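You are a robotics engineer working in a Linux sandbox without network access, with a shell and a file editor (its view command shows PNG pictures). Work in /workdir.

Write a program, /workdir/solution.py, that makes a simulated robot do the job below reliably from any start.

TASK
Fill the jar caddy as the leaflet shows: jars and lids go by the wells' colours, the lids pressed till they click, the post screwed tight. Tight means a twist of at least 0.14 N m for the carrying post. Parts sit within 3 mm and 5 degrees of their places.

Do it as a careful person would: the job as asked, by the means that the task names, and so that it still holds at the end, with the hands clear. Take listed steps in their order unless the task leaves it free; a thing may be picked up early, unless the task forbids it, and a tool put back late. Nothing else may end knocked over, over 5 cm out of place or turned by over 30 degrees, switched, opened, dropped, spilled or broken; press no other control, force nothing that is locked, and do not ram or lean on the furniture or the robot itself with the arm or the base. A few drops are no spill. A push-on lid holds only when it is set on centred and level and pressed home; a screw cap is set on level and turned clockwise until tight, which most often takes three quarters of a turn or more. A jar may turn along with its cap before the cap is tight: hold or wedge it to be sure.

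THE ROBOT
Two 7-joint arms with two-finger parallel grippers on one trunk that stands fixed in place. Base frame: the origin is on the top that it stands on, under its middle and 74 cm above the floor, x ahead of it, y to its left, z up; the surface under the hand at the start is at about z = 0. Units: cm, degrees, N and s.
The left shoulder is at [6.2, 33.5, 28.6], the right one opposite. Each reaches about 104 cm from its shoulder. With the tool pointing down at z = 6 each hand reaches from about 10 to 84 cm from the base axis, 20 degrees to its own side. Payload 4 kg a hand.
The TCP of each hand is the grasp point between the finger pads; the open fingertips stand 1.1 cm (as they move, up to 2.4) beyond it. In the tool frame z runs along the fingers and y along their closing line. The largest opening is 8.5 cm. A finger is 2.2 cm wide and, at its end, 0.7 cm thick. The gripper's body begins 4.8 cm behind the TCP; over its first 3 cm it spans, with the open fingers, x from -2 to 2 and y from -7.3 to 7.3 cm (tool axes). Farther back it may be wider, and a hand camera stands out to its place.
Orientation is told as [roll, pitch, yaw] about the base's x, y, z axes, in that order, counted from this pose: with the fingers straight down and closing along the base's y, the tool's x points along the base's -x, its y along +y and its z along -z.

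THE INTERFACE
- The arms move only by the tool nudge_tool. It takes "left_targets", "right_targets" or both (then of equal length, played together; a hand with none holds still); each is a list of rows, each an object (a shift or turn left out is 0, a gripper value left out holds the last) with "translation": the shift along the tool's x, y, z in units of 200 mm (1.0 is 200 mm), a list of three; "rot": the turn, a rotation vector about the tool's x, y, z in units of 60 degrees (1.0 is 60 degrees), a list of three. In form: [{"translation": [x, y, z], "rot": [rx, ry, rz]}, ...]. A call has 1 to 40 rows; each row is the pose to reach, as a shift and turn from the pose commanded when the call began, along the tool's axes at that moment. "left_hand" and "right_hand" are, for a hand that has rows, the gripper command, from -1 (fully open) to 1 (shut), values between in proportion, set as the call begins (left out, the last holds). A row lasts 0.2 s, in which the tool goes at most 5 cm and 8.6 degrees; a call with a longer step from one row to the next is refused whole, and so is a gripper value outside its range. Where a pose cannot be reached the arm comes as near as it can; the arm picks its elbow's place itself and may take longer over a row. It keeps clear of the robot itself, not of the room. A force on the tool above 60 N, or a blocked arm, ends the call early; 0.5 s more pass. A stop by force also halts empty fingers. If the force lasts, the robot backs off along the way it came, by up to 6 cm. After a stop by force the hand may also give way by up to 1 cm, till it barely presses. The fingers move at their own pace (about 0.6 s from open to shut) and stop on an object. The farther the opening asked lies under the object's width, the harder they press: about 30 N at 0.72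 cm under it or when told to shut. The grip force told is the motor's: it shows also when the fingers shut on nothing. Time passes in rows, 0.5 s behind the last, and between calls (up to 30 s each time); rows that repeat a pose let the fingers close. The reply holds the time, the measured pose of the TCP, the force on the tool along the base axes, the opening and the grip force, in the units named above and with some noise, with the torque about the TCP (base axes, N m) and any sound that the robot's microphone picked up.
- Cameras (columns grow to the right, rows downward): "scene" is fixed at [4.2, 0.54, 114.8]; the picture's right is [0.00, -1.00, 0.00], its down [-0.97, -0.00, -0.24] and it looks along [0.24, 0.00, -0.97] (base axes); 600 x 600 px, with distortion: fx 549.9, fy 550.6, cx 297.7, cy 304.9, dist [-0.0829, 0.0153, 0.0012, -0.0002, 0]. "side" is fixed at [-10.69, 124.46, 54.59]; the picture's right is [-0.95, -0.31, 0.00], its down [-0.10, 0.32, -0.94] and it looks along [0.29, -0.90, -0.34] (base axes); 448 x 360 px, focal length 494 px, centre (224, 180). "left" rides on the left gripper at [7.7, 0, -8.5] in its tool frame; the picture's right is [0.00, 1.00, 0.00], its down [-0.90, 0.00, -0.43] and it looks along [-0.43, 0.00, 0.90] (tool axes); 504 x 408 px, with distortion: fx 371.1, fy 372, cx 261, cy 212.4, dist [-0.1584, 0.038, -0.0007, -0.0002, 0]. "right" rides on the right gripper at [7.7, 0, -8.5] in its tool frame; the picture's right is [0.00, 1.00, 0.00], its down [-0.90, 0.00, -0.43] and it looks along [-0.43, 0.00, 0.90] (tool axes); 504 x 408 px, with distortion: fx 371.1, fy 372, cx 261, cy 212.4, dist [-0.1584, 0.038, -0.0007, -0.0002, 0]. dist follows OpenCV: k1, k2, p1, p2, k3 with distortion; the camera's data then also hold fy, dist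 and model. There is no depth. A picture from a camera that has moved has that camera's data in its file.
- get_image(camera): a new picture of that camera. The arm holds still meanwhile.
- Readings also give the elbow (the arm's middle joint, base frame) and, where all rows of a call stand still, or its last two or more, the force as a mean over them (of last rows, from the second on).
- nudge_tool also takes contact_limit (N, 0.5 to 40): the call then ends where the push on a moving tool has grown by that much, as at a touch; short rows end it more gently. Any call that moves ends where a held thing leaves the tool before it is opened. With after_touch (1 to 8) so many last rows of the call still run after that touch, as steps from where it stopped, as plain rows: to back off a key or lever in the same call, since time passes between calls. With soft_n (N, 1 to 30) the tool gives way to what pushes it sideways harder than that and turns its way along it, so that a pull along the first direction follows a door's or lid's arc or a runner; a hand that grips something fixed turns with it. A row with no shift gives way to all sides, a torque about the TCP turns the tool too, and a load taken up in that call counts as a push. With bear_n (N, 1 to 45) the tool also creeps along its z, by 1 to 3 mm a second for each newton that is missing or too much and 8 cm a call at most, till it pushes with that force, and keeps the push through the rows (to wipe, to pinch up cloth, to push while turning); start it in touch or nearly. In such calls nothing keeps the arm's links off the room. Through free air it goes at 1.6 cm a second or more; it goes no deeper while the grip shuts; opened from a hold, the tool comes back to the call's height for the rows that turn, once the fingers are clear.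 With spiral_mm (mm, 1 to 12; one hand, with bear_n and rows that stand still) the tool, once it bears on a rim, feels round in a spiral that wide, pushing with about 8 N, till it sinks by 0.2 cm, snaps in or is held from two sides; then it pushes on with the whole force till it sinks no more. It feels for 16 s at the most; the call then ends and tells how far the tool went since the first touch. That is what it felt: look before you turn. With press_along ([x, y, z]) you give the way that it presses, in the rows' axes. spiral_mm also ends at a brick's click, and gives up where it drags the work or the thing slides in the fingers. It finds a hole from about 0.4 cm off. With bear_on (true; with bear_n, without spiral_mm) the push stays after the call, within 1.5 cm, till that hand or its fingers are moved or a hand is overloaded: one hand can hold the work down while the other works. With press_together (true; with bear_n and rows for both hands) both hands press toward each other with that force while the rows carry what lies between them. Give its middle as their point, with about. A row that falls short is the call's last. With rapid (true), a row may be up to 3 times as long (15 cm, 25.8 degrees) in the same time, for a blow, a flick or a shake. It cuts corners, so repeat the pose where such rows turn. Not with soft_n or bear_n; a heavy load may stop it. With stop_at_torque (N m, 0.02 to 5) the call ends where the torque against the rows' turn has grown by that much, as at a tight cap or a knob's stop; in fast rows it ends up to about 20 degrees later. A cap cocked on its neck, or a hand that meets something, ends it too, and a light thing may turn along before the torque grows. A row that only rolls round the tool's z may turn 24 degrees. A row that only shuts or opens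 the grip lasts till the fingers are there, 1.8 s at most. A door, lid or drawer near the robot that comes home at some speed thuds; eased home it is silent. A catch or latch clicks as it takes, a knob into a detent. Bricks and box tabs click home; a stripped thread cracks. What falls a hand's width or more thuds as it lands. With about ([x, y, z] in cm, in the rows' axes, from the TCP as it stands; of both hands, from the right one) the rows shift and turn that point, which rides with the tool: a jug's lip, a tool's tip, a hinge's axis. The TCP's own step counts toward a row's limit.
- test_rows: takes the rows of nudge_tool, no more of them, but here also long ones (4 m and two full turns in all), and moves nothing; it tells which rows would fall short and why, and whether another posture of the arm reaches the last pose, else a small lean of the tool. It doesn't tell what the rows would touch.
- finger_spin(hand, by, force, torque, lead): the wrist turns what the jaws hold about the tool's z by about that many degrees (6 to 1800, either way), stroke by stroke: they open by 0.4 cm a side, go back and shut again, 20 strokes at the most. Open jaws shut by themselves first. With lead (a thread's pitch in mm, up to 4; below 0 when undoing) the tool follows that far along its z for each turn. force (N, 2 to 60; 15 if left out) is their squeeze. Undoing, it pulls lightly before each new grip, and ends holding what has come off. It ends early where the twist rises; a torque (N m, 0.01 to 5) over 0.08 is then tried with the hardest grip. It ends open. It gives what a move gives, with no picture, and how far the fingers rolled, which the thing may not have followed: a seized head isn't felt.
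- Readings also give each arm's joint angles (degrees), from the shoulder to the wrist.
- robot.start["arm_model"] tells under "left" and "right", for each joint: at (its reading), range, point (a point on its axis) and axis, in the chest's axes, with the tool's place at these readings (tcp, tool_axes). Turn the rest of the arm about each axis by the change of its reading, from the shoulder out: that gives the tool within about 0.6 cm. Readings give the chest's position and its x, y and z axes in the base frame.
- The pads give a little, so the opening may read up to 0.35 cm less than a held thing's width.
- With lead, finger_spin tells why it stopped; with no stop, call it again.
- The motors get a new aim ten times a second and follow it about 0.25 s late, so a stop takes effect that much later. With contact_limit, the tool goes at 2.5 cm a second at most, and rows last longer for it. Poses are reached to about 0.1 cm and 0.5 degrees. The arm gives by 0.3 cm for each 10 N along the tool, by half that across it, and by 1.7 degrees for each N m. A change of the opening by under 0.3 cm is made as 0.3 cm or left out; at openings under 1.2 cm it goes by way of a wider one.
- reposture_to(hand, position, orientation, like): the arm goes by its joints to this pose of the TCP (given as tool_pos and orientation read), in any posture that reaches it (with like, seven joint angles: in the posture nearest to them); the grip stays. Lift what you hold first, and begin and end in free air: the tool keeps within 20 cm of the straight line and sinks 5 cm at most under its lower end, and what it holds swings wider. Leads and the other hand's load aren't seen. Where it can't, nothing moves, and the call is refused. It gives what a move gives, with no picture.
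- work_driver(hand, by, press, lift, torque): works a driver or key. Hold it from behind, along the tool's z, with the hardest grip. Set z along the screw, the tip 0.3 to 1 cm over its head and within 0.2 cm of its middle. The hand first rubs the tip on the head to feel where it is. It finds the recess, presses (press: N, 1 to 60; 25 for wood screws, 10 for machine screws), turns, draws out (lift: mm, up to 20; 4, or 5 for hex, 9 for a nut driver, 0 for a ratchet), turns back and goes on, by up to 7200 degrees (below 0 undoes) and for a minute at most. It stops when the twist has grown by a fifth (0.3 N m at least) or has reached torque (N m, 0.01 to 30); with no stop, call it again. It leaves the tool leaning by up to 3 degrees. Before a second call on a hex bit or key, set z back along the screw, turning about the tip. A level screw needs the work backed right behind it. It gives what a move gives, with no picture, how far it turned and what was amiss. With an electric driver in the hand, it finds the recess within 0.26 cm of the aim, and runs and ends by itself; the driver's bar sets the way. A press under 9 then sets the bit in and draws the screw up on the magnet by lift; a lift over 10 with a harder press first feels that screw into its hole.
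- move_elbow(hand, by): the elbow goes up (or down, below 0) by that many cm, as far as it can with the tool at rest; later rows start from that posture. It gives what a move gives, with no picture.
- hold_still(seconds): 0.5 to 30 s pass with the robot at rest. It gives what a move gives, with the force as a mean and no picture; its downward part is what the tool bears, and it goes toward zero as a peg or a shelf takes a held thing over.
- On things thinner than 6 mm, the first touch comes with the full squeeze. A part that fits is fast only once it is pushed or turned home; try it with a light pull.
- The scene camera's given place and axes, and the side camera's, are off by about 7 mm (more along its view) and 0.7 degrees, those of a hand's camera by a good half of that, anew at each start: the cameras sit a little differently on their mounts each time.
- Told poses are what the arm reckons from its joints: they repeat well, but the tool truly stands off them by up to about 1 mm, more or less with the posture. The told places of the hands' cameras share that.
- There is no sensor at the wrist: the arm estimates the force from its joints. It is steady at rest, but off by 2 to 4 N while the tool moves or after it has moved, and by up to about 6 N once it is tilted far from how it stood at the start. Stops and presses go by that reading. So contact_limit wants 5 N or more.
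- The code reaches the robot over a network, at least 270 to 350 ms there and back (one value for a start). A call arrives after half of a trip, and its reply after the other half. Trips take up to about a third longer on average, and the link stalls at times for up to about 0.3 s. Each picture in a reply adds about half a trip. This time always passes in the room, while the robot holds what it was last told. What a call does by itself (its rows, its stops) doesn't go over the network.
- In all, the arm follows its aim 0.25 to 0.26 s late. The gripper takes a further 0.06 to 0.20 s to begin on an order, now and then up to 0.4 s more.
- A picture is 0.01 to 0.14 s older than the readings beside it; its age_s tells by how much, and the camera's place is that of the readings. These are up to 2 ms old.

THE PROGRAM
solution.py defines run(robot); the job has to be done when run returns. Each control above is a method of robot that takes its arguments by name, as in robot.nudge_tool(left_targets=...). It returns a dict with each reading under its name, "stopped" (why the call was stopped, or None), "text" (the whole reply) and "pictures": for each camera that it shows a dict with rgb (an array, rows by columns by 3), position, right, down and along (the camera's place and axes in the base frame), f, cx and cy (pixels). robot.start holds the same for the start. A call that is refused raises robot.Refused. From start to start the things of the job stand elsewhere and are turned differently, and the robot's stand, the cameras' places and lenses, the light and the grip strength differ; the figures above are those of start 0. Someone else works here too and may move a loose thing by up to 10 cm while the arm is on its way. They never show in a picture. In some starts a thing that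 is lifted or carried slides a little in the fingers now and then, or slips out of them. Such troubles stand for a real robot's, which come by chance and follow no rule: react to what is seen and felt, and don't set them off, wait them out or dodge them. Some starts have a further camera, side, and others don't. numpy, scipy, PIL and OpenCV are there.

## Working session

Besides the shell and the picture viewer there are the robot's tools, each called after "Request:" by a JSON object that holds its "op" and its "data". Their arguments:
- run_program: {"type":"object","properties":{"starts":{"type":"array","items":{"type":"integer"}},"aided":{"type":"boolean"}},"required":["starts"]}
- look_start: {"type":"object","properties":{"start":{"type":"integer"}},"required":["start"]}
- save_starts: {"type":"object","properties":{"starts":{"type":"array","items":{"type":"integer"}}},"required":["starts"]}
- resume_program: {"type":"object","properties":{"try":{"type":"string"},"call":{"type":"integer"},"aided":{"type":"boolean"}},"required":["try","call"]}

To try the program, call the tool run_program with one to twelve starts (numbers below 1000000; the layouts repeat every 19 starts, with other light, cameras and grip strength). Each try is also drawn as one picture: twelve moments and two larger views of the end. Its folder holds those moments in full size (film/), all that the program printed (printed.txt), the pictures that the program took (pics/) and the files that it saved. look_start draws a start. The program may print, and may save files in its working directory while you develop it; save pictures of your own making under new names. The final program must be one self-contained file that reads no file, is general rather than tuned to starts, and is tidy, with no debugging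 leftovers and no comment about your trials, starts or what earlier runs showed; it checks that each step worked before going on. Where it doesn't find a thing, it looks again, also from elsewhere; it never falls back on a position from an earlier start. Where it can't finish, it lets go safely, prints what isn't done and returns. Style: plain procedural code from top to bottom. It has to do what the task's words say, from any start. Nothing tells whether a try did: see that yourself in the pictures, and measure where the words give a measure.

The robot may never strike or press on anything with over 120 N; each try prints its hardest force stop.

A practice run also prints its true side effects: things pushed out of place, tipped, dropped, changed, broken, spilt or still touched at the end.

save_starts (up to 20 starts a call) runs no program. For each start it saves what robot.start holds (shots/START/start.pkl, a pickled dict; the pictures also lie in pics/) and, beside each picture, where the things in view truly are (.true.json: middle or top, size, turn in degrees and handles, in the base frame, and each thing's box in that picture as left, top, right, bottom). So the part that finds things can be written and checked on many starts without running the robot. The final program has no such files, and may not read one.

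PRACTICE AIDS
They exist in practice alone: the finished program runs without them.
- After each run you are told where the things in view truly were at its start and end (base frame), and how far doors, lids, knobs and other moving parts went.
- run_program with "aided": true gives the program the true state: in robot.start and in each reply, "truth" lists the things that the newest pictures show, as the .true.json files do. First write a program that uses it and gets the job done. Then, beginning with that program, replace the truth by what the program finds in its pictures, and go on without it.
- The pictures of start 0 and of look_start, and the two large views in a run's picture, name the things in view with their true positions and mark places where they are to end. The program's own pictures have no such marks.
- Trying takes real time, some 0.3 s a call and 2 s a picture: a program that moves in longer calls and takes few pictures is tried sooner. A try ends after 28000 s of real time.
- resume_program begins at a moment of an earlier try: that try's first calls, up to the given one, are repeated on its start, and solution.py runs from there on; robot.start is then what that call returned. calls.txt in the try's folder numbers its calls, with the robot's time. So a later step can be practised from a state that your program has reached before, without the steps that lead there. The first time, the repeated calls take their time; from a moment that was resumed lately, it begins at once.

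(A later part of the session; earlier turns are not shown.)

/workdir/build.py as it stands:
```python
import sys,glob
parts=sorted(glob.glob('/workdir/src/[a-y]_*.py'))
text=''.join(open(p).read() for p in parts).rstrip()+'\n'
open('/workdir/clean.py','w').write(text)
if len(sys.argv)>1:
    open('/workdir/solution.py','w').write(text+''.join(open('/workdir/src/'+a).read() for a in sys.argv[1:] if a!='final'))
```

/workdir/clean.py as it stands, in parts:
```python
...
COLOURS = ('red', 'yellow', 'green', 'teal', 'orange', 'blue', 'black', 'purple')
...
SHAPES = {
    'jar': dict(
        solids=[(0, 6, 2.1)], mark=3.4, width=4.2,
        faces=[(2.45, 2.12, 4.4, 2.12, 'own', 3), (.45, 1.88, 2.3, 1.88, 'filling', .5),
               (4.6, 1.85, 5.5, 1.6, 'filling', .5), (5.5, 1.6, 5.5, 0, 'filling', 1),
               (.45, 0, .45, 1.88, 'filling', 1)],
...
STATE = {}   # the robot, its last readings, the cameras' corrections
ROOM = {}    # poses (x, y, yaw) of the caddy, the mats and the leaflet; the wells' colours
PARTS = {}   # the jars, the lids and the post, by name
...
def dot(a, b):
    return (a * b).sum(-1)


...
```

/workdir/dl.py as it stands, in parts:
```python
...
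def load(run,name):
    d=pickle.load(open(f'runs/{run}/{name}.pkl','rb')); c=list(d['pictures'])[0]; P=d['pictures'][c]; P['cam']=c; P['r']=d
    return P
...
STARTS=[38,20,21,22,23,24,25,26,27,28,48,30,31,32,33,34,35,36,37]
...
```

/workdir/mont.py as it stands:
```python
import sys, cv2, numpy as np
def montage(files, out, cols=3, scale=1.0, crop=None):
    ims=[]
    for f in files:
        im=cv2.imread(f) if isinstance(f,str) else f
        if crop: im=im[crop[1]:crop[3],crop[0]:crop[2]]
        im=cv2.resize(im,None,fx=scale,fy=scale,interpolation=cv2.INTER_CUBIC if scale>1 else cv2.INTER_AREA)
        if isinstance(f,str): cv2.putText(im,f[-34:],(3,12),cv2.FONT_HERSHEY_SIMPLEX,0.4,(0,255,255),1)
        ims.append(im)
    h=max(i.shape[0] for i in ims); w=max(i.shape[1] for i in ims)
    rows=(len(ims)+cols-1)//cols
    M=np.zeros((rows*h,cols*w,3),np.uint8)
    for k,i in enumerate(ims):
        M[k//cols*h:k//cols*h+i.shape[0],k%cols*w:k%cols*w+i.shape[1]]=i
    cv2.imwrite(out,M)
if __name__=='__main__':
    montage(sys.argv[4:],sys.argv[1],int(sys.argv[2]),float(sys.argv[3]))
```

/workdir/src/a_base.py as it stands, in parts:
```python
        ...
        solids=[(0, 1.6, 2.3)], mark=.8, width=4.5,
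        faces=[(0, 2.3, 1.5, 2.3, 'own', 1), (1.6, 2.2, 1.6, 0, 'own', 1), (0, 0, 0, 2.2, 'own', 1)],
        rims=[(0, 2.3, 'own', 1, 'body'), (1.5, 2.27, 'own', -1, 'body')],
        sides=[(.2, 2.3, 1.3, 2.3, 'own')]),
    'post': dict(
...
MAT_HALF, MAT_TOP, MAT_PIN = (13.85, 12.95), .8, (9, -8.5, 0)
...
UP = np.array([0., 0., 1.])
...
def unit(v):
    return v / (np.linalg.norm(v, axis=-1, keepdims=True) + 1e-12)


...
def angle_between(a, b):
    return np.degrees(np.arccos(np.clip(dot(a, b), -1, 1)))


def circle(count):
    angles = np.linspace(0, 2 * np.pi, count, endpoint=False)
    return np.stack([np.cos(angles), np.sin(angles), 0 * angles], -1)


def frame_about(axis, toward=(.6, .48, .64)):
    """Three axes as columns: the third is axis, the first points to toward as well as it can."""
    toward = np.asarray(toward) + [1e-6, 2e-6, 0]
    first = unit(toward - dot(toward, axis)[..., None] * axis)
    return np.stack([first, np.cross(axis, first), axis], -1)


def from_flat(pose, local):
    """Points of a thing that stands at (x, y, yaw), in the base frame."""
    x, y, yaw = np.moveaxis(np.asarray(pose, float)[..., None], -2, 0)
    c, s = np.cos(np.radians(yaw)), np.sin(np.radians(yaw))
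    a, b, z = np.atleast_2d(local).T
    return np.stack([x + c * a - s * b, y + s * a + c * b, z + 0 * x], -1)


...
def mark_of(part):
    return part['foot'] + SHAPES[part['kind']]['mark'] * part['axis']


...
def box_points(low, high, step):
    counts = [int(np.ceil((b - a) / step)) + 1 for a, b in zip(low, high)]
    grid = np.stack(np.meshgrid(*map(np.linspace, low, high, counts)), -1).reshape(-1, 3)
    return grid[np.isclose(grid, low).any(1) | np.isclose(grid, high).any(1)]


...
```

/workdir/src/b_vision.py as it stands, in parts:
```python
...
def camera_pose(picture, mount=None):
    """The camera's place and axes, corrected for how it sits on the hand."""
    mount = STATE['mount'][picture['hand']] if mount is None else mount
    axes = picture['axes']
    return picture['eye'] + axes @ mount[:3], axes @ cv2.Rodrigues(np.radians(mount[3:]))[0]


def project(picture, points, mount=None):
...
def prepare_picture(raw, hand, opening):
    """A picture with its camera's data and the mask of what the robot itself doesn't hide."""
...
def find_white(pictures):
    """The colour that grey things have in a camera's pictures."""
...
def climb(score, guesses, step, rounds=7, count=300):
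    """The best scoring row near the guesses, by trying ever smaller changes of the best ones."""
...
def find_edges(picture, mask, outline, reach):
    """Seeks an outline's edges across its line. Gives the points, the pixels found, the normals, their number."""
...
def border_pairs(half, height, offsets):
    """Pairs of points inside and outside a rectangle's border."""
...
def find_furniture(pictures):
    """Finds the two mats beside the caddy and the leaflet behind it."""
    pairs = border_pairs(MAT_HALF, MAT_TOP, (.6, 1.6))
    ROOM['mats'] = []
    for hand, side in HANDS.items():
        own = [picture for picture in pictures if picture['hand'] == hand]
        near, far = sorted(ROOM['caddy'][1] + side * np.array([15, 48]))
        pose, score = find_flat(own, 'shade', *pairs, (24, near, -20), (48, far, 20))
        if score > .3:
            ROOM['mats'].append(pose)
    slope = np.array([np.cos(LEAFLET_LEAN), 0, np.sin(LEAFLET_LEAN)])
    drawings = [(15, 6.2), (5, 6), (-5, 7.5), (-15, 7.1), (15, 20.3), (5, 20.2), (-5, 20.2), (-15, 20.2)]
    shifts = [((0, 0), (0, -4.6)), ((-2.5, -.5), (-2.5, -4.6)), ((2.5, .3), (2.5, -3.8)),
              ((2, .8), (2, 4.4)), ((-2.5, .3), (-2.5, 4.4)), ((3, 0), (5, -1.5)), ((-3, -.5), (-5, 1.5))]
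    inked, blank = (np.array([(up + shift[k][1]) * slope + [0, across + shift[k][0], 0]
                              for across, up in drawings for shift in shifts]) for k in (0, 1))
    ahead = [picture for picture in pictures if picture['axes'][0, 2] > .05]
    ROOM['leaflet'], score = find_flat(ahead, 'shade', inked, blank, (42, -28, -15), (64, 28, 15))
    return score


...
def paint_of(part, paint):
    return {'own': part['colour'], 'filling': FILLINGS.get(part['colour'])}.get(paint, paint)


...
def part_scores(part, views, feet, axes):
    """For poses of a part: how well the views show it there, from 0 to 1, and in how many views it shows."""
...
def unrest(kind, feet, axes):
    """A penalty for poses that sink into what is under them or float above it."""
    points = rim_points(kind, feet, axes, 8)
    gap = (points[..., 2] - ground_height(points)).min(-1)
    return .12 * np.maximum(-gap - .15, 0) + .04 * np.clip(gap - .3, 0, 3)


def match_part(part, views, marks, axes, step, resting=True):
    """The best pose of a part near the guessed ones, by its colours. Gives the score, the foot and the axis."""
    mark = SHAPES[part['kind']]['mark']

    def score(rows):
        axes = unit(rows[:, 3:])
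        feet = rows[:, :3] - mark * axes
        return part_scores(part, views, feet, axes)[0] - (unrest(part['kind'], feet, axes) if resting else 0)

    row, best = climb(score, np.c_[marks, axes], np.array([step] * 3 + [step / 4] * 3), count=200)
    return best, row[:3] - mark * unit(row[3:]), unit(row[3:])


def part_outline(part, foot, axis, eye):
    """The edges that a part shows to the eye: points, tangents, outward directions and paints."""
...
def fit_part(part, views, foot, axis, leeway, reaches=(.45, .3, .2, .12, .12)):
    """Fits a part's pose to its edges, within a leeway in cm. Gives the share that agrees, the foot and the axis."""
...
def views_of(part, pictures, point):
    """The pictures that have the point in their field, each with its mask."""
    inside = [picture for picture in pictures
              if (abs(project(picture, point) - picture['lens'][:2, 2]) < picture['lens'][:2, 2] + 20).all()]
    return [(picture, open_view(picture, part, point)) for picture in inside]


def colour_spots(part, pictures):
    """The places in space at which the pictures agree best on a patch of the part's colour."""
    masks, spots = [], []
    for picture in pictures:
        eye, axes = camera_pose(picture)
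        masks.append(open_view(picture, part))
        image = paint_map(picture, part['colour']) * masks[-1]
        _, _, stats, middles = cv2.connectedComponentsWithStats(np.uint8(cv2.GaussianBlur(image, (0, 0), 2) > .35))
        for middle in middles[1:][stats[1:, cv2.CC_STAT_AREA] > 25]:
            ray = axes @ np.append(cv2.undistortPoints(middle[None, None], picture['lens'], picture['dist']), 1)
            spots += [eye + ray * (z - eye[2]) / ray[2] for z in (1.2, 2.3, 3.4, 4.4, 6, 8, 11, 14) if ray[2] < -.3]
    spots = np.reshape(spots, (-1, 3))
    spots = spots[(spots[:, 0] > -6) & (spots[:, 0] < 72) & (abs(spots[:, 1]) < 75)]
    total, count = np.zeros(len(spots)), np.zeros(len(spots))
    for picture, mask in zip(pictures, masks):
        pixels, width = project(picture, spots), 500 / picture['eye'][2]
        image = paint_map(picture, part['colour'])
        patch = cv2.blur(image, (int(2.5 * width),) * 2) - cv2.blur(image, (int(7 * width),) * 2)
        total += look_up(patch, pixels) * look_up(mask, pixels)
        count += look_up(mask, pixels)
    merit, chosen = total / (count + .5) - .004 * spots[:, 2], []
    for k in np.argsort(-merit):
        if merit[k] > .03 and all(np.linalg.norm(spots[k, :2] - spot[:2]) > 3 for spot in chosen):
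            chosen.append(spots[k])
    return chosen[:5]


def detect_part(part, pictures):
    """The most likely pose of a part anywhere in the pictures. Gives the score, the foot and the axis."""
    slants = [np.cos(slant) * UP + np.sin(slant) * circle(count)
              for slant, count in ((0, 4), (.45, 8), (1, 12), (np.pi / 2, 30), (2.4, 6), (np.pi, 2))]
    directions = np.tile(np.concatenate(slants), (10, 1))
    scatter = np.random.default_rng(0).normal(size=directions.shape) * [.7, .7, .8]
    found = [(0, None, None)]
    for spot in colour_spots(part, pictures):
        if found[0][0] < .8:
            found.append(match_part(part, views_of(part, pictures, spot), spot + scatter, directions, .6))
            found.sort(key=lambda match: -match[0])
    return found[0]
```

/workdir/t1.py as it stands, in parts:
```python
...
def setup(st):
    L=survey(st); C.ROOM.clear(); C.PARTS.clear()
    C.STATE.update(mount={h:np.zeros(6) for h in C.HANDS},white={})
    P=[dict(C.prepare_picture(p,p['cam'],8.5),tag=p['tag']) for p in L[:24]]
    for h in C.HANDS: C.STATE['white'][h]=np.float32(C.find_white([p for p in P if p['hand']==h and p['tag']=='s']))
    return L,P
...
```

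```bash
cd /workdir && cat >> src/b_vision.py <<'E'
def settle_pose(part, pictures, foot, axis):
    """Fits a part's edges in all the pictures that show it; a jar is tried both ways up."""
    views = views_of(part, pictures, foot + SHAPES[part['kind']]['mark'] * axis)
    tries = [(foot, axis)]
    if part['kind'] == 'jar':
        tries.append((foot + 2 * SHAPES['jar']['mark'] * axis, -axis))
    fits = [fit_part(part, views, *pose, leeway=1.) for pose in tries]
    return max(fits, key=lambda fit: fit[0] - unrest(part['kind'], fit[1], fit[2]))


def find_parts(pictures):
    """Looks in the pictures for all parts whose place isn't known, the surest first."""
    missing = {name: part for name, part in PARTS.items() if part['foot'] is None}
    matches = {}
    while missing:
        for name, part in missing.items():
            if name not in matches:
                matches[name] = detect_part(part, pictures)
        name = max(missing, key=lambda name: matches[name][0])
        part, (score, foot, axis) = missing.pop(name), matches.pop(name)
        if score < .25:
            return
        agreed, foot, axis = settle_pose(part, pictures, foot, axis)
        part['score'] = score, agreed
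        if agreed > .35:
            part.update(foot=foot, axis=axis)
            matches = {name: match for name, match in matches.items()
                       if match[1] is not None and solid_distance(part, match[1] + SHAPES[PARTS[name]['kind']]['mark'] * match[2]) > 1}


def solid_distance(part, points):
    along = (points - part['foot']) @ part['axis']
    across = np.sqrt(np.maximum(dot(points - part['foot'], points - part['foot']) - along ** 2, 0))
    return np.min([corner_distance(abs(along - (low + high) / 2) - (high - low) / 2, across - radius)
                   for low, high, radius in SHAPES[part['kind']]['solids']], axis=0)


def corner_distance(*gaps):
    """The distance from a body, given how far a point lies beyond each of its faces."""
    return np.sqrt(sum(np.maximum(gap, 0) ** 2 for gap in gaps)) + np.minimum(np.max(gaps, axis=0), 0)


def list_parts():
    PARTS.clear()
    for kind, colour in [(kind, colour) for kind in ('jar', 'lid') for colour in COLOURS] + [('post', 'wood')]:
        name = 'post' if kind == 'post' else f'{colour} {kind}'
        PARTS[name] = dict(name=name, kind=kind, colour=colour, foot=None, axis=None, placed=False)


E
python build.py && cat > t2.py <<'E'
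from t1 import *
from mont import montage
JAR=dict(zip(C.COLOURS,['chilli','lemon zest','pistachio','caper','cumin','salt','pepper','garlic']))
def tname(p): return JAR[p['colour']]+' jar' if p['kind']=='jar' else p['name']
def overlay(pic,parts=None,s=1):
    im=cv2.resize(np.uint8(pic['rgb'][:,:,::-1]),None,fx=s,fy=s,interpolation=cv2.INTER_CUBIC)
    def dots(X,c):
        for u in C.project(pic,X):
            if abs(u).max()<2000: cv2.circle(im,tuple(np.int32(((u+.5)*s-.5)*16)),8 if s<2 else 16,c,-1,cv2.LINE_AA,4)
    for p in (C.PARTS.values() if parts is None else parts):
        if p['foot'] is not None: dots(C.part_outline(p,p['foot'],p['axis'],C.camera_pose(pic)[0])[0],(255,255,0))
    for m in C.ROOM.get('mats',[]): dots(C.from_flat(m,C.box_points((-13.85,-12.95,.8),(13.85,12.95,.8),1)[(abs(C.box_points((-13.85,-12.95,.8),(13.85,12.95,.8),1)[:,:2])>[13.8,12.9]).any(1)]),(0,255,0))
    if 'leaflet' in C.ROOM: dots(C.from_flat(C.ROOM['leaflet'],[(.25,y,.43) for y in range(-21,22)]+[(.5*t,y,.866*t) for t in range(30) for y in (-21,21)]),(0,0,255))
    return im
def one(st):
    L,P=setup(st); T={t['name']:t for p in L for t in p['truth']}
    room,mount=pickle.load(open('room.pkl','rb'))[st]; C.ROOM.update(room); C.STATE['mount']=mount; C.list_parts()
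    S=[p for p in P if p['tag']=='s']; t=time.time(); C.find_parts(S); out=f'{st} {time.time()-t:.0f}s '; E=[]
    for n,p in C.PARTS.items():
        if p['foot'] is None: out+=f"[{n} MISSING {p.get('score')}] "; continue
        tl=C.angle_between(p['axis'],C.UP); tr=T.get(tname(p)); sc=np.round(p['score'],2); bad=sc[0]<.45 or sc[1]<.55 or n=='post'
        e=None
        if tr:
            e=p['foot']+p['axis']*C.SHAPES[p['kind']]['solids'][0][1]/2-tr['centre']; E.append(np.r_[e,tl-tr['tilt'],p['kind']=='jar']); bad|=abs(e).max()>.3 or abs(tl-tr['tilt'])>5; e=e.round(1)
        if bad: out+=f"[{n} {sc} e{e} tilt {tl:.0f}/{tr and tr['tilt']}] "
    cv2.imwrite(f'v/o{st}.png',np.hstack([overlay(P[i]) for i in (5,7,14,17)]))
    return out,E
if __name__=='__main__':
    from multiprocessing import Pool
    E=[]
    for o,e in Pool(2).imap(one,[int(a) for a in sys.argv[1:]] or STARTS): print(o); E+=e
    E=np.array(E)
    for k in (0,1): print(np.median(E[E[:,4]==k],0),np.percentile(abs(E[E[:,4]==k]),90,0))
E
export OMP_NUM_THREADS=1 OPENBLAS_NUM_THREADS=1; time python t2.py
```

```text
38 14s [yellow jar [0.6  0.63] e[ -12.5 -121.8    6.5] tilt 7/90] [orange jar [0.6  0.37] e[  8.8 -50.4   0.6] tilt 154/0] [black jar [0.81 0.43] e[ -8.8 -40.1  -1.2] tilt 93/0] [yellow lid [0.86 0.87] e[0.  0.  0.2] tilt 6/0] [teal lid [0.95 0.91] e[ 0.   0.  -0.1] tilt 178/0] [blue lid [0.93 0.97] e[ 0.  -0.  -0.1] tilt 178/0] [black lid [0.72 0.54] e[-16.6  22.5  -0.1] tilt 83/0] [purple lid [0.91 0.84] e[ 0.   0.1 -0.1] tilt 178/0] [post [0.83 0.68] eNone tilt 91/None] 
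20 12s [red jar [0.86 0.46] e[ -6.5 -92.5  -0.2] tilt 14/0] [yellow jar MISSING (np.float64(0.8122605562604284), np.float64(0.31868131868131866))] [orange jar [0.79 0.45] e[ 12.7 -48.3   0.3] tilt 156/0] [black jar MISSING (np.float64(0.8937734336712112), np.float64(0.3402777777777778))] [red lid [0.92 0.82] e[0.1 0.  0.2] tilt 163/18] [green lid [0.93 0.9 ] e[0.  0.  0.3] tilt 1/0] [teal lid [0.97 0.8 ] e[-0.  -0.   0.1] tilt 177/0] [orange lid [0.41 0.45] eNone tilt 48/None] [blue lid [0.95 0.76] e[ 0.1 -0.   0.3] tilt 7/0] [black lid [0.88 0.91] e[ 0.  -0.   0.1] tilt 173/0] [purple lid [0.95 0.72] e[ 0.1 -0.1  0.3] tilt 152/0] [post [0.85 0.63] eNone tilt 77/None] 
21 12s [red jar [0.82 0.39] e[ -6.3 -92.5  -1.1] tilt 111/30] [yellow jar [0.81 0.47] e[ -14.9 -117.8   -1.8] tilt 96/0] [black jar MISSING (np.float64(0.9052436047691116), np.float64(0.3419354838709677))] [purple jar [0.71 0.84] e[ 0.  -0.  -0.4] tilt 1/0] [red lid [0.95 0.73] e[ 0.  -0.2 -0.1] tilt 149/0] [green lid [0.92 0.74] e[0.1 0.  0. ] tilt 178/0] [teal lid [0.93 0.73] e[ 0.1 -0.1  0.1] tilt 179/0] [orange lid [0.3  0.54] eNone tilt 114/None] [blue lid [0.9  0.85] e[ 0.3 -0.   0.2] tilt 176/0] [black lid [0.77 0.84] e[ 0.1 -0.2  0.1] tilt 174/0] [post [0.7  0.42] eNone tilt 172/None] 
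22 13s [red jar [0.81 0.37] e[-10.2 -97.7  -1.5] tilt 100/0] [yellow jar [0.83 0.59] e[ -15.1 -113.4   -1. ] tilt 82/0] [orange jar [0.71 0.48] e[ 12.7 -22.4   4.7] tilt 177/90] [black jar [0.89 0.37] e[-10.6 -38.4  -1.2] tilt 73/0] [purple jar [0.7 0.8] e[ 0.1 -0.1  0.8] tilt 163/0] [red lid [0.93 0.96] e[-0.   0.  -0.1] tilt 180/0] [black lid [0.77 0.53] e[13.6 49.1  0.1] tilt 176/0] [purple lid [0.94 0.87] e[ 0.  -0.  -0.1] tilt 178/0] [post [0.88 0.64] eNone tilt 81/None] 
23 11s [yellow jar [0.82 0.51] e[ -16.8 -116.5   -1.1] tilt 81/0] [orange jar [0.78 0.45] e[ 13.6 -30.8   2.2] tilt 172/0] [black jar [0.9  0.39] e[ -7.2 -44.7  -1.2] tilt 92/0] [red lid [0.92 0.97] e[ 0.  -0.  -0.1] tilt 166/13] [yellow lid [0.9  0.89] e[-0.  -0.  -0.1] tilt 179/0] [teal lid [0.97 0.91] e[ 0.  -0.  -0.2] tilt 178/0] [black lid [0.65 0.53] e[ 1.5 53.4 -0.5] tilt 9/0] [purple lid [0.91 0.89] e[ 0.   0.  -0.1] tilt 177/0] [post [0.82 0.67] eNone tilt 92/None] 
24 11s [red jar [0.82 0.45] e[ -9.3 -95.7  -0.9] tilt 79/0] [yellow jar [0.82 0.44] e[ -13.7 -117.1   -1.4] tilt 82/0] [black jar [0.78 0.46] e[-0.8  0.1 -0.6] tilt 95/0] [yellow lid [0.83 0.88] e[0.1 0.  0. ] tilt 175/0] [teal lid [0.98 0.89] e[ 0.1 -0.  -0.1] tilt 175/0] [purple lid [0.94 0.86] e[ 0.1  0.  -0.2] tilt 176/0] [post [0.83 0.58] eNone tilt 85/None] 
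25 11s [black jar [0.81 0.35] e[ -8.4 -39.5  -1.3] tilt 90/0] [red lid [0.93 0.97] e[ 0.1  0.  -0.1] tilt 177/0] [yellow lid [0.94 0.79] e[ 0.  -0.1  0.4] tilt 156/0] [green lid [0.93 0.95] e[ 0.  -0.  -0.1] tilt 178/0] [teal lid [0.96 0.9 ] e[ 0.  -0.  -0.1] tilt 179/0] [black lid [0.72 0.51] e[-1.4 39.5  1. ] tilt 93/0] [post [0.85 0.63] eNone tilt 78/None] 
26 12s [yellow jar [0.83 0.6 ] e[  -4.8 -115.    -2. ] tilt 79/0] [orange jar [0.77 0.48] e[  7.4 -28.1   2.3] tilt 170/0] [black jar [0.9  0.42] e[ -7.1 -38.   -1.7] tilt 92/0] [red lid [0.94 0.96] e[ 0.1  0.  -0.1] tilt 180/0] [green lid [0.94 0.94] e[ 0.1  0.  -0.2] tilt 169/13] [teal lid [0.96 0.89] e[-0.   0.1 -0.1] tilt 162/18] [blue lid [0.95 0.98] e[ 0.   0.  -0.1] tilt 167/13] [black lid [0.63 0.37] e[  1.4 -22.    1.3] tilt 130/0] [purple lid [0.95 0.87] e[ 0.1  0.1 -0.1] tilt 176/0] [post [0.84 0.69] eNone tilt 79/None] 
27 12s [orange jar [0.73 0.56] e[-1.  -0.3  0.8] tilt 154/0] [black jar [0.73 0.48] e[-0.3  0.6 -0.2] tilt 84/90] [red lid [0.95 0.96] e[-0. -0.  0.] tilt 176/0] [yellow lid [0.81 0.84] e[-0.  -0.  -0.1] tilt 180/0] [teal lid [0.97 0.89] e[-0.1 -0.1 -0.1] tilt 176/0] [black lid [0.89 0.97] e[-0.1 -0.  -0.1] tilt 178/0] [purple lid [0.94 0.94] e[-0.1 -0.  -0.2] tilt 178/0] [post [0.8  0.63] eNone tilt 84/None] 
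28 12s [yellow jar [0.62 0.53] e[-0.  -0.5  1.9] tilt 159/90] [orange jar [0.61 0.59] e[-0.3 -0.1  1.6] tilt 153/90] [black jar [0.82 0.41] e[-5.5 15.3 -1.8] tilt 86/0] [red lid [0.94 0.97] e[ 0.   0.1 -0.1] tilt 179/0] [yellow lid [0.87 0.91] e[ 0.   0.1 -0.1] tilt 179/0] [blue lid [0.96 0.94] e[ 0.   0.1 -0.1] tilt 176/0] [black lid [0.84 0.95] e[-0.   0.1  0.1] tilt 6/0] [purple lid [0.78 0.73] e[-0.   0.3  0.1] tilt 158/0] [post [0.9  0.73] eNone tilt 80/None] 
48 10s [red jar [0.83 0.43] e[ -9.2 -94.2  -0.7] tilt 99/0] [yellow jar MISSING (np.float64(0.835425642342807), np.float64(0.288135593220339))] [black jar [0.9  0.38] e[ -8.2 -42.3  -1.2] tilt 85/0] [yellow lid [0.83 0.79] e[0.  0.  0.4] tilt 17/0] [teal lid [0.97 0.83] e[ 0.1  0.  -0.2] tilt 178/0] [blue lid [0.95 0.97] e[ 0.1 -0.  -0.2] tilt 159/20] [black lid [0.73 0.59] e[ 8.4 42.7  2.4] tilt 52/0] [purple lid [0.95 0.88] e[ 0.  -0.  -0.2] tilt 179/0] [post [0.8  0.64] eNone tilt 89/None] 
30 12s [red jar [0.83 0.42] e[-11.9 -98.6  -1.4] tilt 102/0] [yellow jar [0.84 0.42] e[ -11.1 -117.9    0.3] tilt 105/0] [blue jar [0.74 0.56] e[-30.1 -61.   -2.7] tilt 75/0] [black jar [0.86 0.48] e[-15.  -44.   -1.5] tilt 94/0] [yellow lid [0.79 0.79] e[-0.   0.  -0.3] tilt 175/0] [green lid [0.95 0.91] e[-0.1 -0.  -0.4] tilt 161/19] [teal lid [0.96 0.89] e[ 0.  -0.  -0.3] tilt 176/0] [blue lid [0.94 0.96] e[-0.1 -0.1 -0.4] tilt 176/0] [black lid [0.72 0.46] e[-27.9 -56.1   0.3] tilt 46/0] [purple lid [0.95 0.79] e[-0.   0.  -0.3] tilt 177/0] [post [0.7  0.73] eNone tilt 0/None] 
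31 15s [red jar [0.83 0.51] e[ -9.3 -97.4  -0.1] tilt 161/0] [yellow jar [0.7  0.72] e[  -0.2 -106.6    2.4] tilt 167/0] [orange jar [0.78 0.39] e[  9.3 -49.8   0.2] tilt 27/0] [black jar [0.87 0.38] e[-11.4 -32.3   0.2] tilt 91/90] [green lid [0.9  0.89] e[ 0.  -0.  -0.1] tilt 167/14] [teal lid [0.96 0.81] e[-0.  -0.1 -0.1] tilt 176/0] [blue lid [0.94 0.88] e[ 0.2 -0.   0.2] tilt 37/0] [black lid [0.69 0.52] e[20.6 26.2  3.7] tilt 89/0] [post [0.81 0.63] eNone tilt 89/None] 
32 10s [black jar [0.86 0.42] e[-12.  -40.9  -1.1] tilt 93/0] [yellow lid [0.93 0.88] e[ 0.   0.  -0.1] tilt 178/0] [blue lid [0.97 0.95] e[ 0.   0.  -0.1] tilt 177/0] [black lid [0.76 0.68] e[11.6 41.2  2.5] tilt 149/0] [purple lid [0.94 0.85] e[ 0.   0.1 -0.1] tilt 179/0] [post [0.83 0.7 ] eNone tilt 77/None] 
33 11s [red jar [0.82 0.52] e[  -7.  -101.2   -0.5] tilt 165/0] [black jar [0.89 0.45] e[ -9.4 -39.8  -1.2] tilt 84/0] [red lid [0.95 0.97] e[-0.1  0.  -0.1] tilt 178/0] [green lid [0.94 0.95] e[ 0.   0.1 -0. ] tilt 179/0] [blue lid [0.94 0.95] e[ 0.  0. -0.] tilt 178/0] [black lid [0.73 0.47] e[-28.7 -54.    1.3] tilt 85/0] [purple lid [0.93 0.85] e[-0.1  0.1 -0.2] tilt 179/0] [post [0.88 0.62] eNone tilt 87/None] 
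34 12s [black jar [0.81 0.51] e[-12.    7.3  -1.5] tilt 99/0] [purple jar [0.74 0.77] e[-0.1 -0.1  1. ] tilt 176/0] [red lid [0.95 0.98] e[ 0.  -0.  -0.1] tilt 177/0] [green lid [0.93 0.96] e[-0.  -0.  -0.1] tilt 179/0] [teal lid [0.95 0.89] e[-0.  -0.  -0.1] tilt 179/0] [purple lid [0.94 0.86] e[-0.1  0.  -0.2] tilt 178/0] [post [0.78 0.6 ] eNone tilt 76/None] 
35 12s [black jar [0.81 0.36] e[-12.1 -48.6  -1. ] tilt 96/0] [red lid [0.94 0.97] e[-0.   0.  -0.2] tilt 166/13] [yellow lid [0.91 0.94] e[ 0.   0.  -0.1] tilt 180/0] [green lid [0.88 0.9 ] e[ 0.3 -0.   0.4] tilt 50/0] [black lid [0.83 0.6 ] e[-4.4 52.3  1.3] tilt 97/0] [purple lid [0.96 0.93] e[-0.   0.  -0.2] tilt 178/0] [post [0.77 0.64] eNone tilt 86/None] 
36 11s [red jar [0.81 0.42] e[ -9.4 -99.   -0.5] tilt 71/0] [yellow jar [0.82 0.54] e[ -14.9 -119.    -2.1] tilt 147/0] [black jar [0.89 0.45] e[-12.2 -41.8  -1.4] tilt 91/0] [red lid [0.93 0.97] e[ 0.   0.  -0.1] tilt 177/0] [yellow lid [0.94 0.86] e[ 0.   0.1 -0.1] tilt 179/0] [teal lid [0.96 0.89] e[ 0.   0.1 -0.2] tilt 175/0] [blue lid [0.95 0.98] e[-0.   0.  -0.1] tilt 177/0] [black lid [0.72 0.49] e[-28.4 -55.1   0.8] tilt 80/0] [purple lid [0.95 0.87] e[ 0.   0.1 -0.2] tilt 175/0] [post [0.82 0.66] eNone tilt 86/None] 
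37 13s [red jar [0.8  0.45] e[ -7.1 -99.9  -1.6] tilt 102/0] [yellow jar [0.84 0.53] e[  -4.3 -113.5    0.6] tilt 5/0] [orange jar [0.79 0.48] e[ 11.4 -51.3  -0.1] tilt 158/0] [black jar [0.89 0.42] e[-11.8 -41.1  -1.3] tilt 92/0] [red lid [0.93 0.97] e[ 0. -0. -0.] tilt 178/0] [green lid [0.97 0.96] e[-0.   0.  -0.1] tilt 178/0] [teal lid [0.97 0.84] e[ 0.   0.  -0.1] tilt 177/0] [orange lid [0.4  0.52] eNone tilt 136/None] [black lid [0.71 0.63] e[24.7 34.   3.4] tilt 98/0] [post [0.8  0.77] eNone tilt 92/None] 
[  0.011   0.003   0.006 152.045   0.   ] [  0.274   0.274   0.383 178.738   0.   ]
[-0.043 -0.022 -0.02   0.999  1.   ] [ 11.91   97.485   1.511 100.899   1.   ]
real	2m1.846s
user	3m49.472s
sys	0m1.203s
```

```bash
cd /workdir && cat > t3.py <<'E'
from t2 import *
def setup0():
    q=np.load('cal0.npy'); C.ROOM.clear(); C.list_parts(); C.STATE.update(mount={'left':q[8:14],'right':q[14:20]},white={})
    d=pickle.load(open('shots/0/start.pkl','rb'))
    for h in C.HANDS: C.STATE['white'][h]=np.float32(C.find_white([pic0('004_start0','c'+h[0]+'0')]+[C.prepare_picture(d['pictures'][h],h,8.5)]))
def pic0(run,n):
    P=load(run,n); return C.prepare_picture(P,P['cam'],P['r'][P['cam']+'_grip_width'])
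if __name__=='__main__':
  setup0(); ims=[]
  for n,name,foot in (('j0','red jar',[34.7,19,.8]),('j0','orange jar',[28,18.7,.8]),('l0','red lid',[28,-23.7,.8])):
    pic=pic0('005_start0',n); p=C.PARTS[name]; V=C.views_of(p,[pic],np.array(foot))
    a,f,ax=C.fit_part(p,V,np.array(foot),C.UP,1.); print(name,a,f-foot,ax); 
    im=overlay(pic,[dict(p,foot=f,axis=ax)],3); m=cv2.resize(V[0][1],None,fx=3,fy=3); im[cv2.morphologyEx(m,cv2.MORPH_GRADIENT,np.ones((2,2)))>0]=(255,0,255)
    u=np.clip(C.project(pic,f+ax*2)*3,320,[1512-320,1224-320]).astype(int); ims.append(im[u[1]-320:u[1]+320,u[0]-320:u[0]+320])
  for n in ('post0','jar1','jar0'):
    pic=pic0('004_start0',n); p=C.PARTS['post' if n[0]=='p' else 'yellow jar' if n=='jar1' else 'blue jar']; s,f,ax=C.detect_part(p,[pic]); a,f,ax=C.settle_pose(p,[pic],f,ax); print(s,a,f,ax)
    im=overlay(pic,[dict(p,foot=f,axis=ax)],3); u=np.clip(C.project(pic,f+ax*(6 if n[0]=='p' else 3))*3,320,[1512-320,1224-320]).astype(int); ims.append(im[u[1]-320:u[1]+320,u[0]-320:u[0]+320])
  montage(ims,'v/a.png',3,1)
E
python t3.py
```

```text
red jar 0.7922077922077922 [-0.169  0.093  0.148] [ 0.005 -0.006  1.   ]
orange jar 0.46938775510204084 [0.668 0.951 0.631] [-0.123 -0.165  0.979]
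red lid 0.8367346938775511 [ 0.224 -0.003 -0.215] [-0.025  0.009  1.   ]
0.865632350344746 0.2608695652173913 [ 51.749 -40.516  10.574] [ 0.22  -0.184 -0.958]
0.8132024963465458 0.4931506849315068 [25.557 44.819  1.397] [0.148 0.468 0.872]
0.8474103971469098 0.7634408602150538 [37.583 27.879  0.003] [0.098 0.072 0.993]
```

View /workdir/v/a.png

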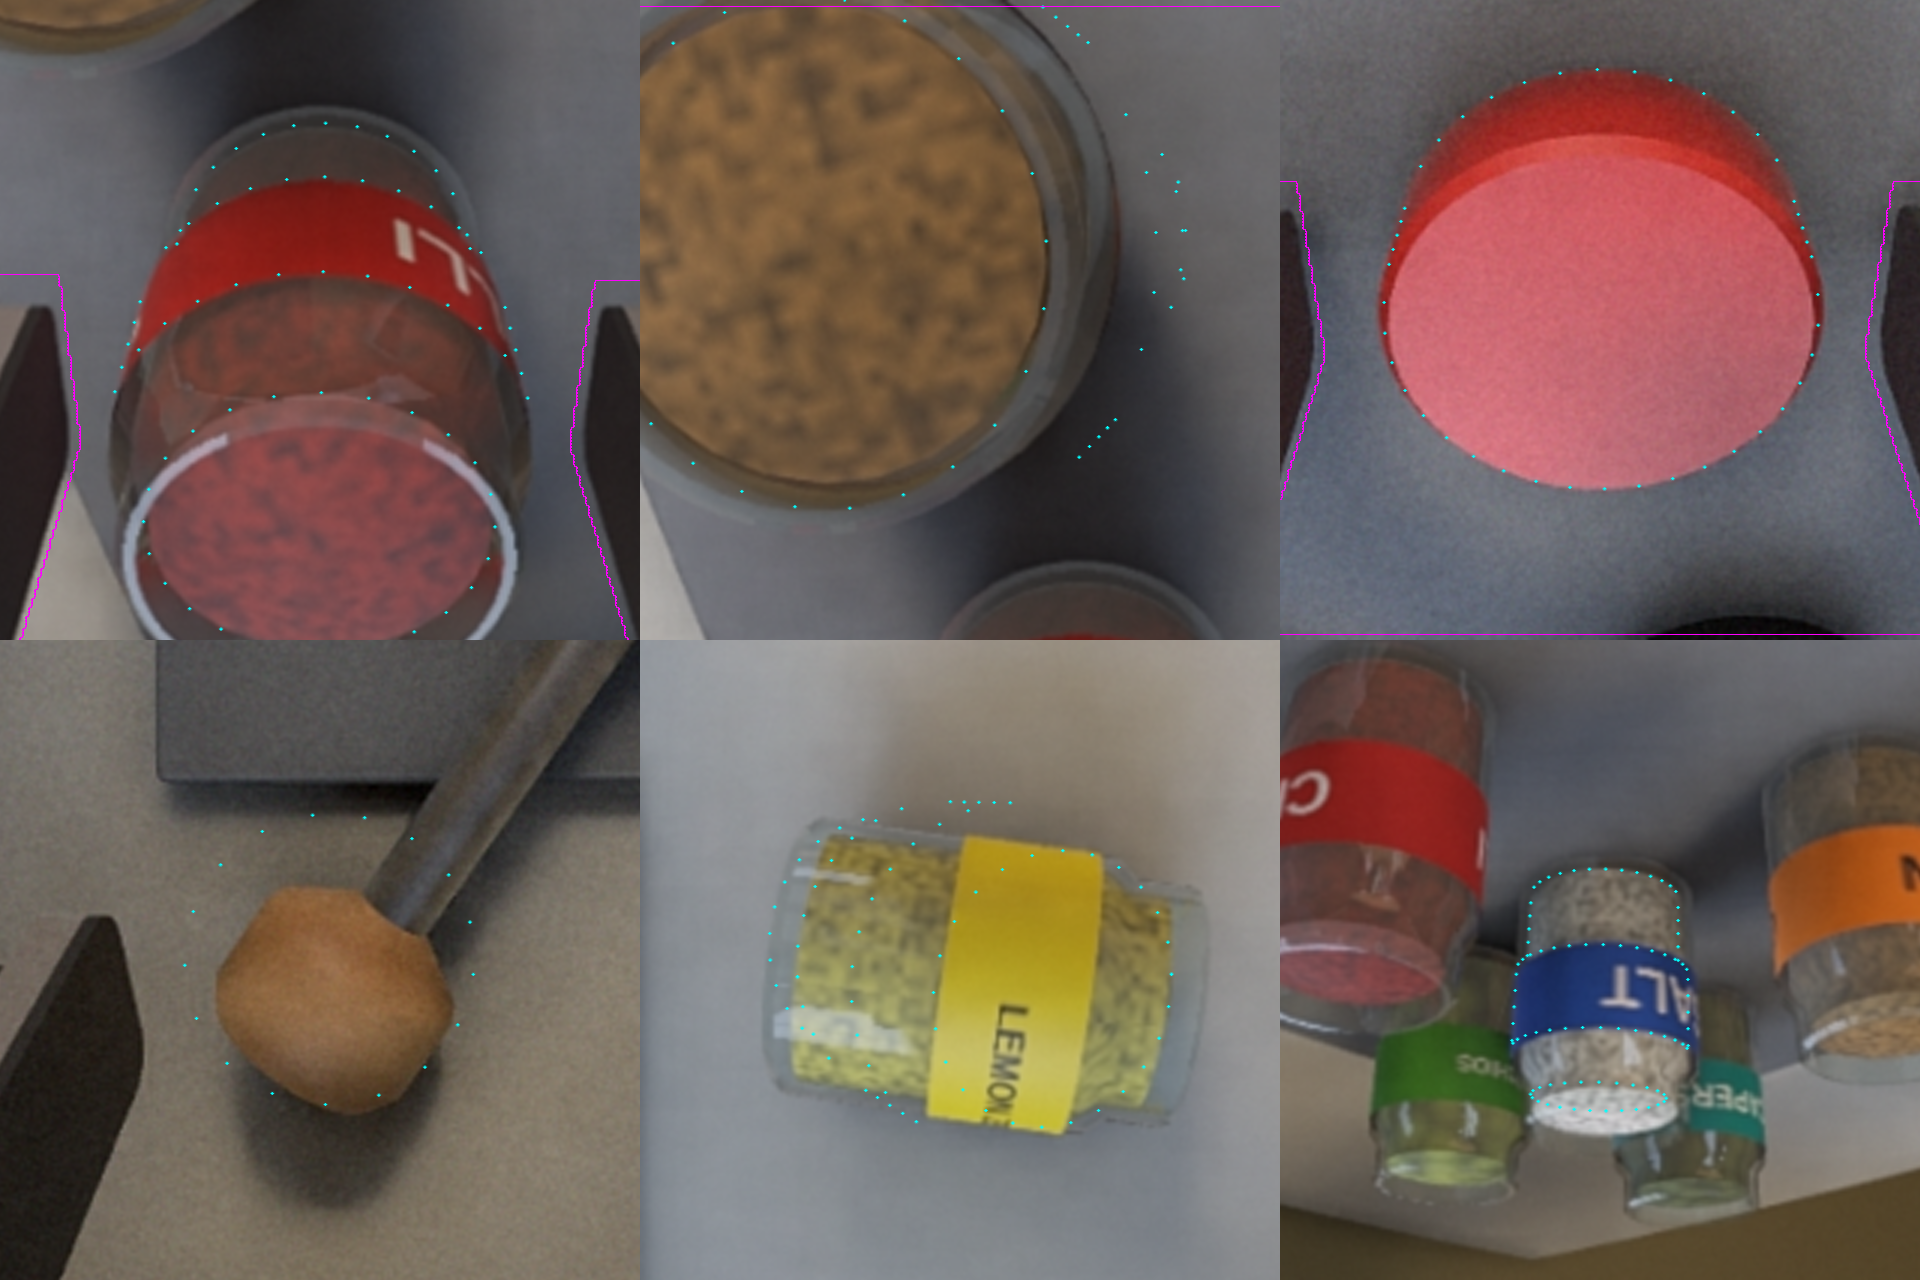

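```bash
cd /workdir && cat > t4.py <<'E'
from t2 import *
D={}
for st in STARTS:
    L,P=setup(st); T={t['name']:t for p in L for t in p['truth']}
    room,mount=pickle.load(open('room.pkl','rb'))[st]; C.ROOM.update(room); C.STATE['mount']=mount; C.list_parts()
    for p in C.PARTS.values():
        t=T.get(tname(p))
        if t: p.update(foot=np.array(t['centre'])-C.UP*C.SHAPES[p['kind']]['solids'][0][1]/2,axis=C.UP,tilt=t['tilt'])
    for p in C.PARTS.values():
        if p.get('tilt',9)>1: continue
        for pic,mask in C.views_of(p,P,C.mark_of(p)):
            eye=C.camera_pose(pic)[0]; el=C.angle_between(C.unit(eye-p['foot']),C.UP)
            if el<25: continue
            F=C.frame_about(C.UP,eye-p['foot'])
            for k,(s,r,paint,side,end) in enumerate(C.SHAPES[p['kind']]['rims']):
              for far in (0,1):
                if far and (side>0 or end=='band'): continue
                if not far and p['kind']=='lid' and k==1: continue
                a=np.linspace(-.6,.6,9)+np.pi*far; w=np.c_[np.cos(a),np.sin(a),0*a]@F.T; X=p['foot']+r*w+s*C.UP
                x,uv,n,cnt=C.find_edges(pic,mask,(X,np.cross(C.UP,w),np.tile(-side*C.UP,(9,1)) if end=='band' or side>0 else w,np.array([C.paint_of(p,paint)]*9)),.35)
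                if len(x)>5:
                    u=C.project(pic,x); d=C.dot(uv-u,n)/C.dot(C.project(pic,x+.01*C.UP)-u,n)*.01
                    D.setdefault((p['kind'],k,far),{}).setdefault(p['colour'],[]).append(s+np.median(d))
for k,v in D.items(): print(k,' '.join('%s %.2f(%.2f)'%(c[:3],np.median(x),np.median(abs(x-np.median(x)))) for c,x in v.items()))
E
python t4.py
```

```text
('jar', 0, 0) red 2.42(0.08) gre 2.39(0.09) tea 2.46(0.12) ora 2.38(0.07) blu 2.38(0.09) bla 2.42(0.06) pur 2.44(0.09) yel 2.39(0.08)
('jar', 1, 0) red 4.40(0.07) gre 4.38(0.10) tea 4.36(0.07) ora 4.41(0.08) blu 4.36(0.10) bla 4.36(0.08) pur 4.40(0.10) yel 4.38(0.10)
('jar', 3, 0) red 0.44(0.08) gre 0.42(0.09) tea 0.41(0.09) ora 0.42(0.07) blu 0.44(0.11) bla 0.43(0.10) pur 0.47(0.11) yel 0.43(0.08)
('jar', 2, 0) gre 5.50(0.07) tea 5.60(0.12) ora 5.61(0.11) blu 5.48(0.08) bla 5.64(0.11) pur 5.50(0.10) red 5.57(0.08) yel 5.58(0.09)
('jar', 2, 1) gre 5.48(0.08) tea 5.57(0.12) ora 5.49(0.07) blu 5.49(0.09) bla 5.61(0.15) red 5.53(0.08) yel 5.48(0.07) pur 5.48(0.09)
('lid', 0, 0) red 0.13(0.06) yel 0.12(0.12) gre 0.17(0.09) tea 0.11(0.10) blu 0.15(0.06) bla 0.12(0.09) pur 0.05(0.06)
('lid', 1, 1) red 1.45(0.08) yel 1.45(0.07) gre 1.44(0.08) tea 1.41(0.09) blu 1.44(0.05) bla 1.45(0.08) pur 1.41(0.07)
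```

```bash
cd /workdir && python - <<'E'
import re
s=open('src/b_vision.py').read()
a=s.index('def detect_part'); b=s.index('def solid_distance')
s=s[:a]+'''def judge_pose(part, views, foot, axis, leeway=1., resting=True):
    """Fits a guessed pose to the edges. Gives how sure the result is, from 0 to 1, the foot and the axis."""
    agreed, foot, axis = fit_part(part, views, foot, axis, leeway)
    colour = part_scores(part, views, foot[None], axis[None])[0][0]
    return agreed * np.sqrt(max(colour, 0)) - (unrest(part['kind'], foot, axis) if resting else 0), foot, axis


def pose_at(part, views, spot):
    """Tries a part standing, lying and leaning at a spot. Gives the best sureness, foot and axis."""
    leaning = [np.cos(slant) * UP + np.sin(slant) * circle(12) for slant in (.35, .7, 1.1)]
    families = [(UP[None], (0, 0, 0)), (circle(36), (.15, .15, .04)), (np.concatenate(leaning), (.15, .15, .1))]
    best = (0, None, None)
    for rank, (axes, turn) in enumerate(families):
        axes = np.resize(axes, (540, 3))
        marks = spot + np.random.default_rng(0).normal(size=axes.shape) * [.7, .7, .8]
        score, foot, axis = match_part(part, views, marks, axes, np.r_[.6, .6, .6, turn])
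        if score < .2:
            continue
        poses = [(foot, axis)]
        if part['kind'] == 'jar':
            poses.append((foot + 2 * SHAPES['jar']['mark'] * axis, -axis))
        for pose in poses:
            sure, foot, axis = judge_pose(part, views, *pose)
            if part['kind'] == 'lid' and axis[2] < 0:
                foot, axis = foot + 2 * SHAPES['lid']['mark'] * axis, -axis
            best = max(best, (sure - .02 * rank, foot, axis), key=lambda match: match[0])
        if best[0] > .8:
            break
    return best


def detect_part(part, pictures):
    """The most likely pose of a part anywhere in the pictures. Gives the sureness, the foot and the axis."""
    best = (0, None, None)
    for spot in colour_spots(part, pictures):
        if best[0] < .7:
            best = max(best, pose_at(part, views_of(part, pictures, spot), spot), key=lambda match: match[0])
    return best


def find_parts(pictures):
    """Looks in the pictures for all parts whose place isn't known; the surest claims a place first."""
    missing = {name: part for name, part in PARTS.items() if part['foot'] is None}
    matches = {}
    while missing:
        for name, part in missing.items():
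            if name not in matches:
                matches[name] = detect_part(part, pictures)
        name = max(missing, key=lambda name: matches[name][0])
        part, (sure, foot, axis) = missing.pop(name), matches.pop(name)
        part['score'] = sure
        if sure < .3:
            return
        part.update(foot=foot, axis=axis)
        matches = {name: (sure, foot, axis) for name, (sure, foot, axis) in matches.items()
                   if foot is None or solid_distance(part, mark_of(dict(PARTS[name], foot=foot, axis=axis))) > 1}


'''+s[b:]
s=s.replace("""row, best = climb(score, np.c_[marks, axes], np.array([step] * 3 + [step / 4] * 3), count=200)""","""row, best = climb(score, np.c_[marks, axes], step, rounds=6, count=120)""")
s=s.replace("""    spots = spots[(spots[:, 0] > -6) & (spots[:, 0] < 72) & (abs(spots[:, 1]) < 75)]
""","""    sides = [mat[1] for mat in ROOM['mats']] if len(ROOM['mats']) == 2 else (45, -45)
    spots = spots[(spots[:, 0] > -6) & (spots[:, 0] < 72) & (spots[:, 1] < sides[0] + 30) & (spots[:, 1] > sides[1] - 30)]
""")
s=s.replace("border_pairs(MAT_HALF, MAT_TOP, (.6, 1.6))","border_pairs(MAT_HALF, MAT_TOP, (.3, .8, 1.6))")
open('src/b_vision.py','w').write(s)
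s=open('src/a_base.py').read()
s=s.replace("2.45","2.4").replace("rims=[(0, 2.3, 'own', 1, 'body'), (1.5, 2.27, 'own', -1, 'body')]","rims=[(.05, 2.26, 'own', 1, 'body'), (1.48, 2.25, 'own', -1, 'body')]").replace("sides=[(.2, 2.3, 1.3, 2.3, 'own')]","sides=[(.2, 2.27, 1.3, 2.27, 'own')]").replace("(0, 2.3, 1.5, 2.3, 'own', 1)","(0, 2.26, 1.5, 2.26, 'own', 1)")
open('src/a_base.py','w').write(s)
s=open('t2.py').read()
s=s.replace("sc=np.round(p['score'],2); bad=sc[0]<.45 or sc[1]<.55 or n=='post'","sc=round(p['score'],2); bad=sc<.55").replace(">.3 or abs(tl-tr['tilt'])>5",">.4 or abs(tl-tr['tilt'])>7").replace("{p.get('score')}","{p.get('score',0):.2f}")
open('t2.py','w').write(s)
E
python build.py; export OMP_NUM_THREADS=1 OPENBLAS_NUM_THREADS=1; python t1.py | cut -d' ' -f1,12- | cut -c1-3,20- | grep -E '^(31|48|26|33)'; time python t2.py
```

```text
26 pbbotgyr 0.99 0.02 [36.5 32.3 -0.4] [54.2  5.4 -4.5] 0.41 [0.3 1.  0.7]
48  0.99 0.09 [ 34.4  37.4 -15.1  37.5 -22.8  -7.8] [54.9  2.5 -2.3] 0.4 [0.3 0.9 0.7]
31 03] pbbotgyr 0.9 0.03 [ 35.8  23.6  -2.2  32.4 -17.8   2.1] [49.5 10.6 -2.5] 0.46 [0.3 1.2 0.8]
33 bbotgyr 0.91 0.03 [ 35.2  41.9  -6.3  36.2 -17.9   3.9] [54.2 13.4 -1.1] 0.39 [0.3 1.1 0.8]
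38 42s [orange jar 0.35 e[ 32.1 -35.9  -1.2] tilt 89/0] [black jar 0.38 e[-1.1  0.1  0.1] tilt 4/0] 
20 41s [post 0.5 eNone tilt 82/None] 
21 61s [black jar 0.32 e[-3.9  9.2  0.2] tilt 165/0] [purple jar 0.58 e[ 0.  -0.   0.3] tilt 180/0] [orange lid 0.35 eNone tilt 2/None] [post 0.42 eNone tilt 88/None] 
22 36s [post 0.53 eNone tilt 84/None] 
23 53s [yellow jar 0.54 e[ 0. -0. -0.] tilt 1/0] [orange jar 0.4 e[ 14.  -30.7   3.2] tilt 168/0] [black jar MISSING 0.28] 
24 47s [post 0.52 eNone tilt 89/None] 
25 41s [post 0.52 eNone tilt 79/None] 
26 60s [yellow jar 0.39 e[  -2.8 -113.5    3. ] tilt 175/0] [orange jar 0.37 e[  7.8 -28.5   2.7] tilt 4/0] [black jar 0.31 e[-10.7  18.4  -1.2] tilt 91/0] 
27 46s [black jar 0.4 e[-0.9  0.7  0.5] tilt 87/90] [post 0.54 eNone tilt 85/None] 
28 42s [orange jar 0.3 e[ 41.7 -34.5   1.8] tilt 166/90] [black jar 0.36 e[-6.2 15.  -0.4] tilt 173/0] 
48 34s [post 0.54 eNone tilt 89/None] 
30 40s [blue jar 0.35 e[-30.  -60.7  -0.3] tilt 175/0] 
31 72s [yellow jar 0.52 e[0.1 0.1 0. ] tilt 0/0] [teal jar 0.5 e[-0.   0.1  0. ] tilt 1/0] [black jar 0.39 e[-17.3  28.4  -0.2] tilt 87/90] [post 0.54 eNone tilt 88/None] 
32 36s 
33 47s [black jar MISSING 0.29] 
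34 51s [post 0.47 eNone tilt 81/None] 
35 47s [post 0.54 eNone tilt 87/None] 
36 33s 
37 38s [blue jar 0.34 e[-29.2 -61.2  -0.6] tilt 174/0] 
[0.011 0.001 0.014 1.707 0.   ] [0.075 0.09  0.199 4.086 0.   ]
[-0.015  0.01  -0.004  0.738  1.   ] [0.238 0.164 0.216 2.954 1.   ]
real	7m31.398s
user	14m24.249s
sys	0m1.440s
```

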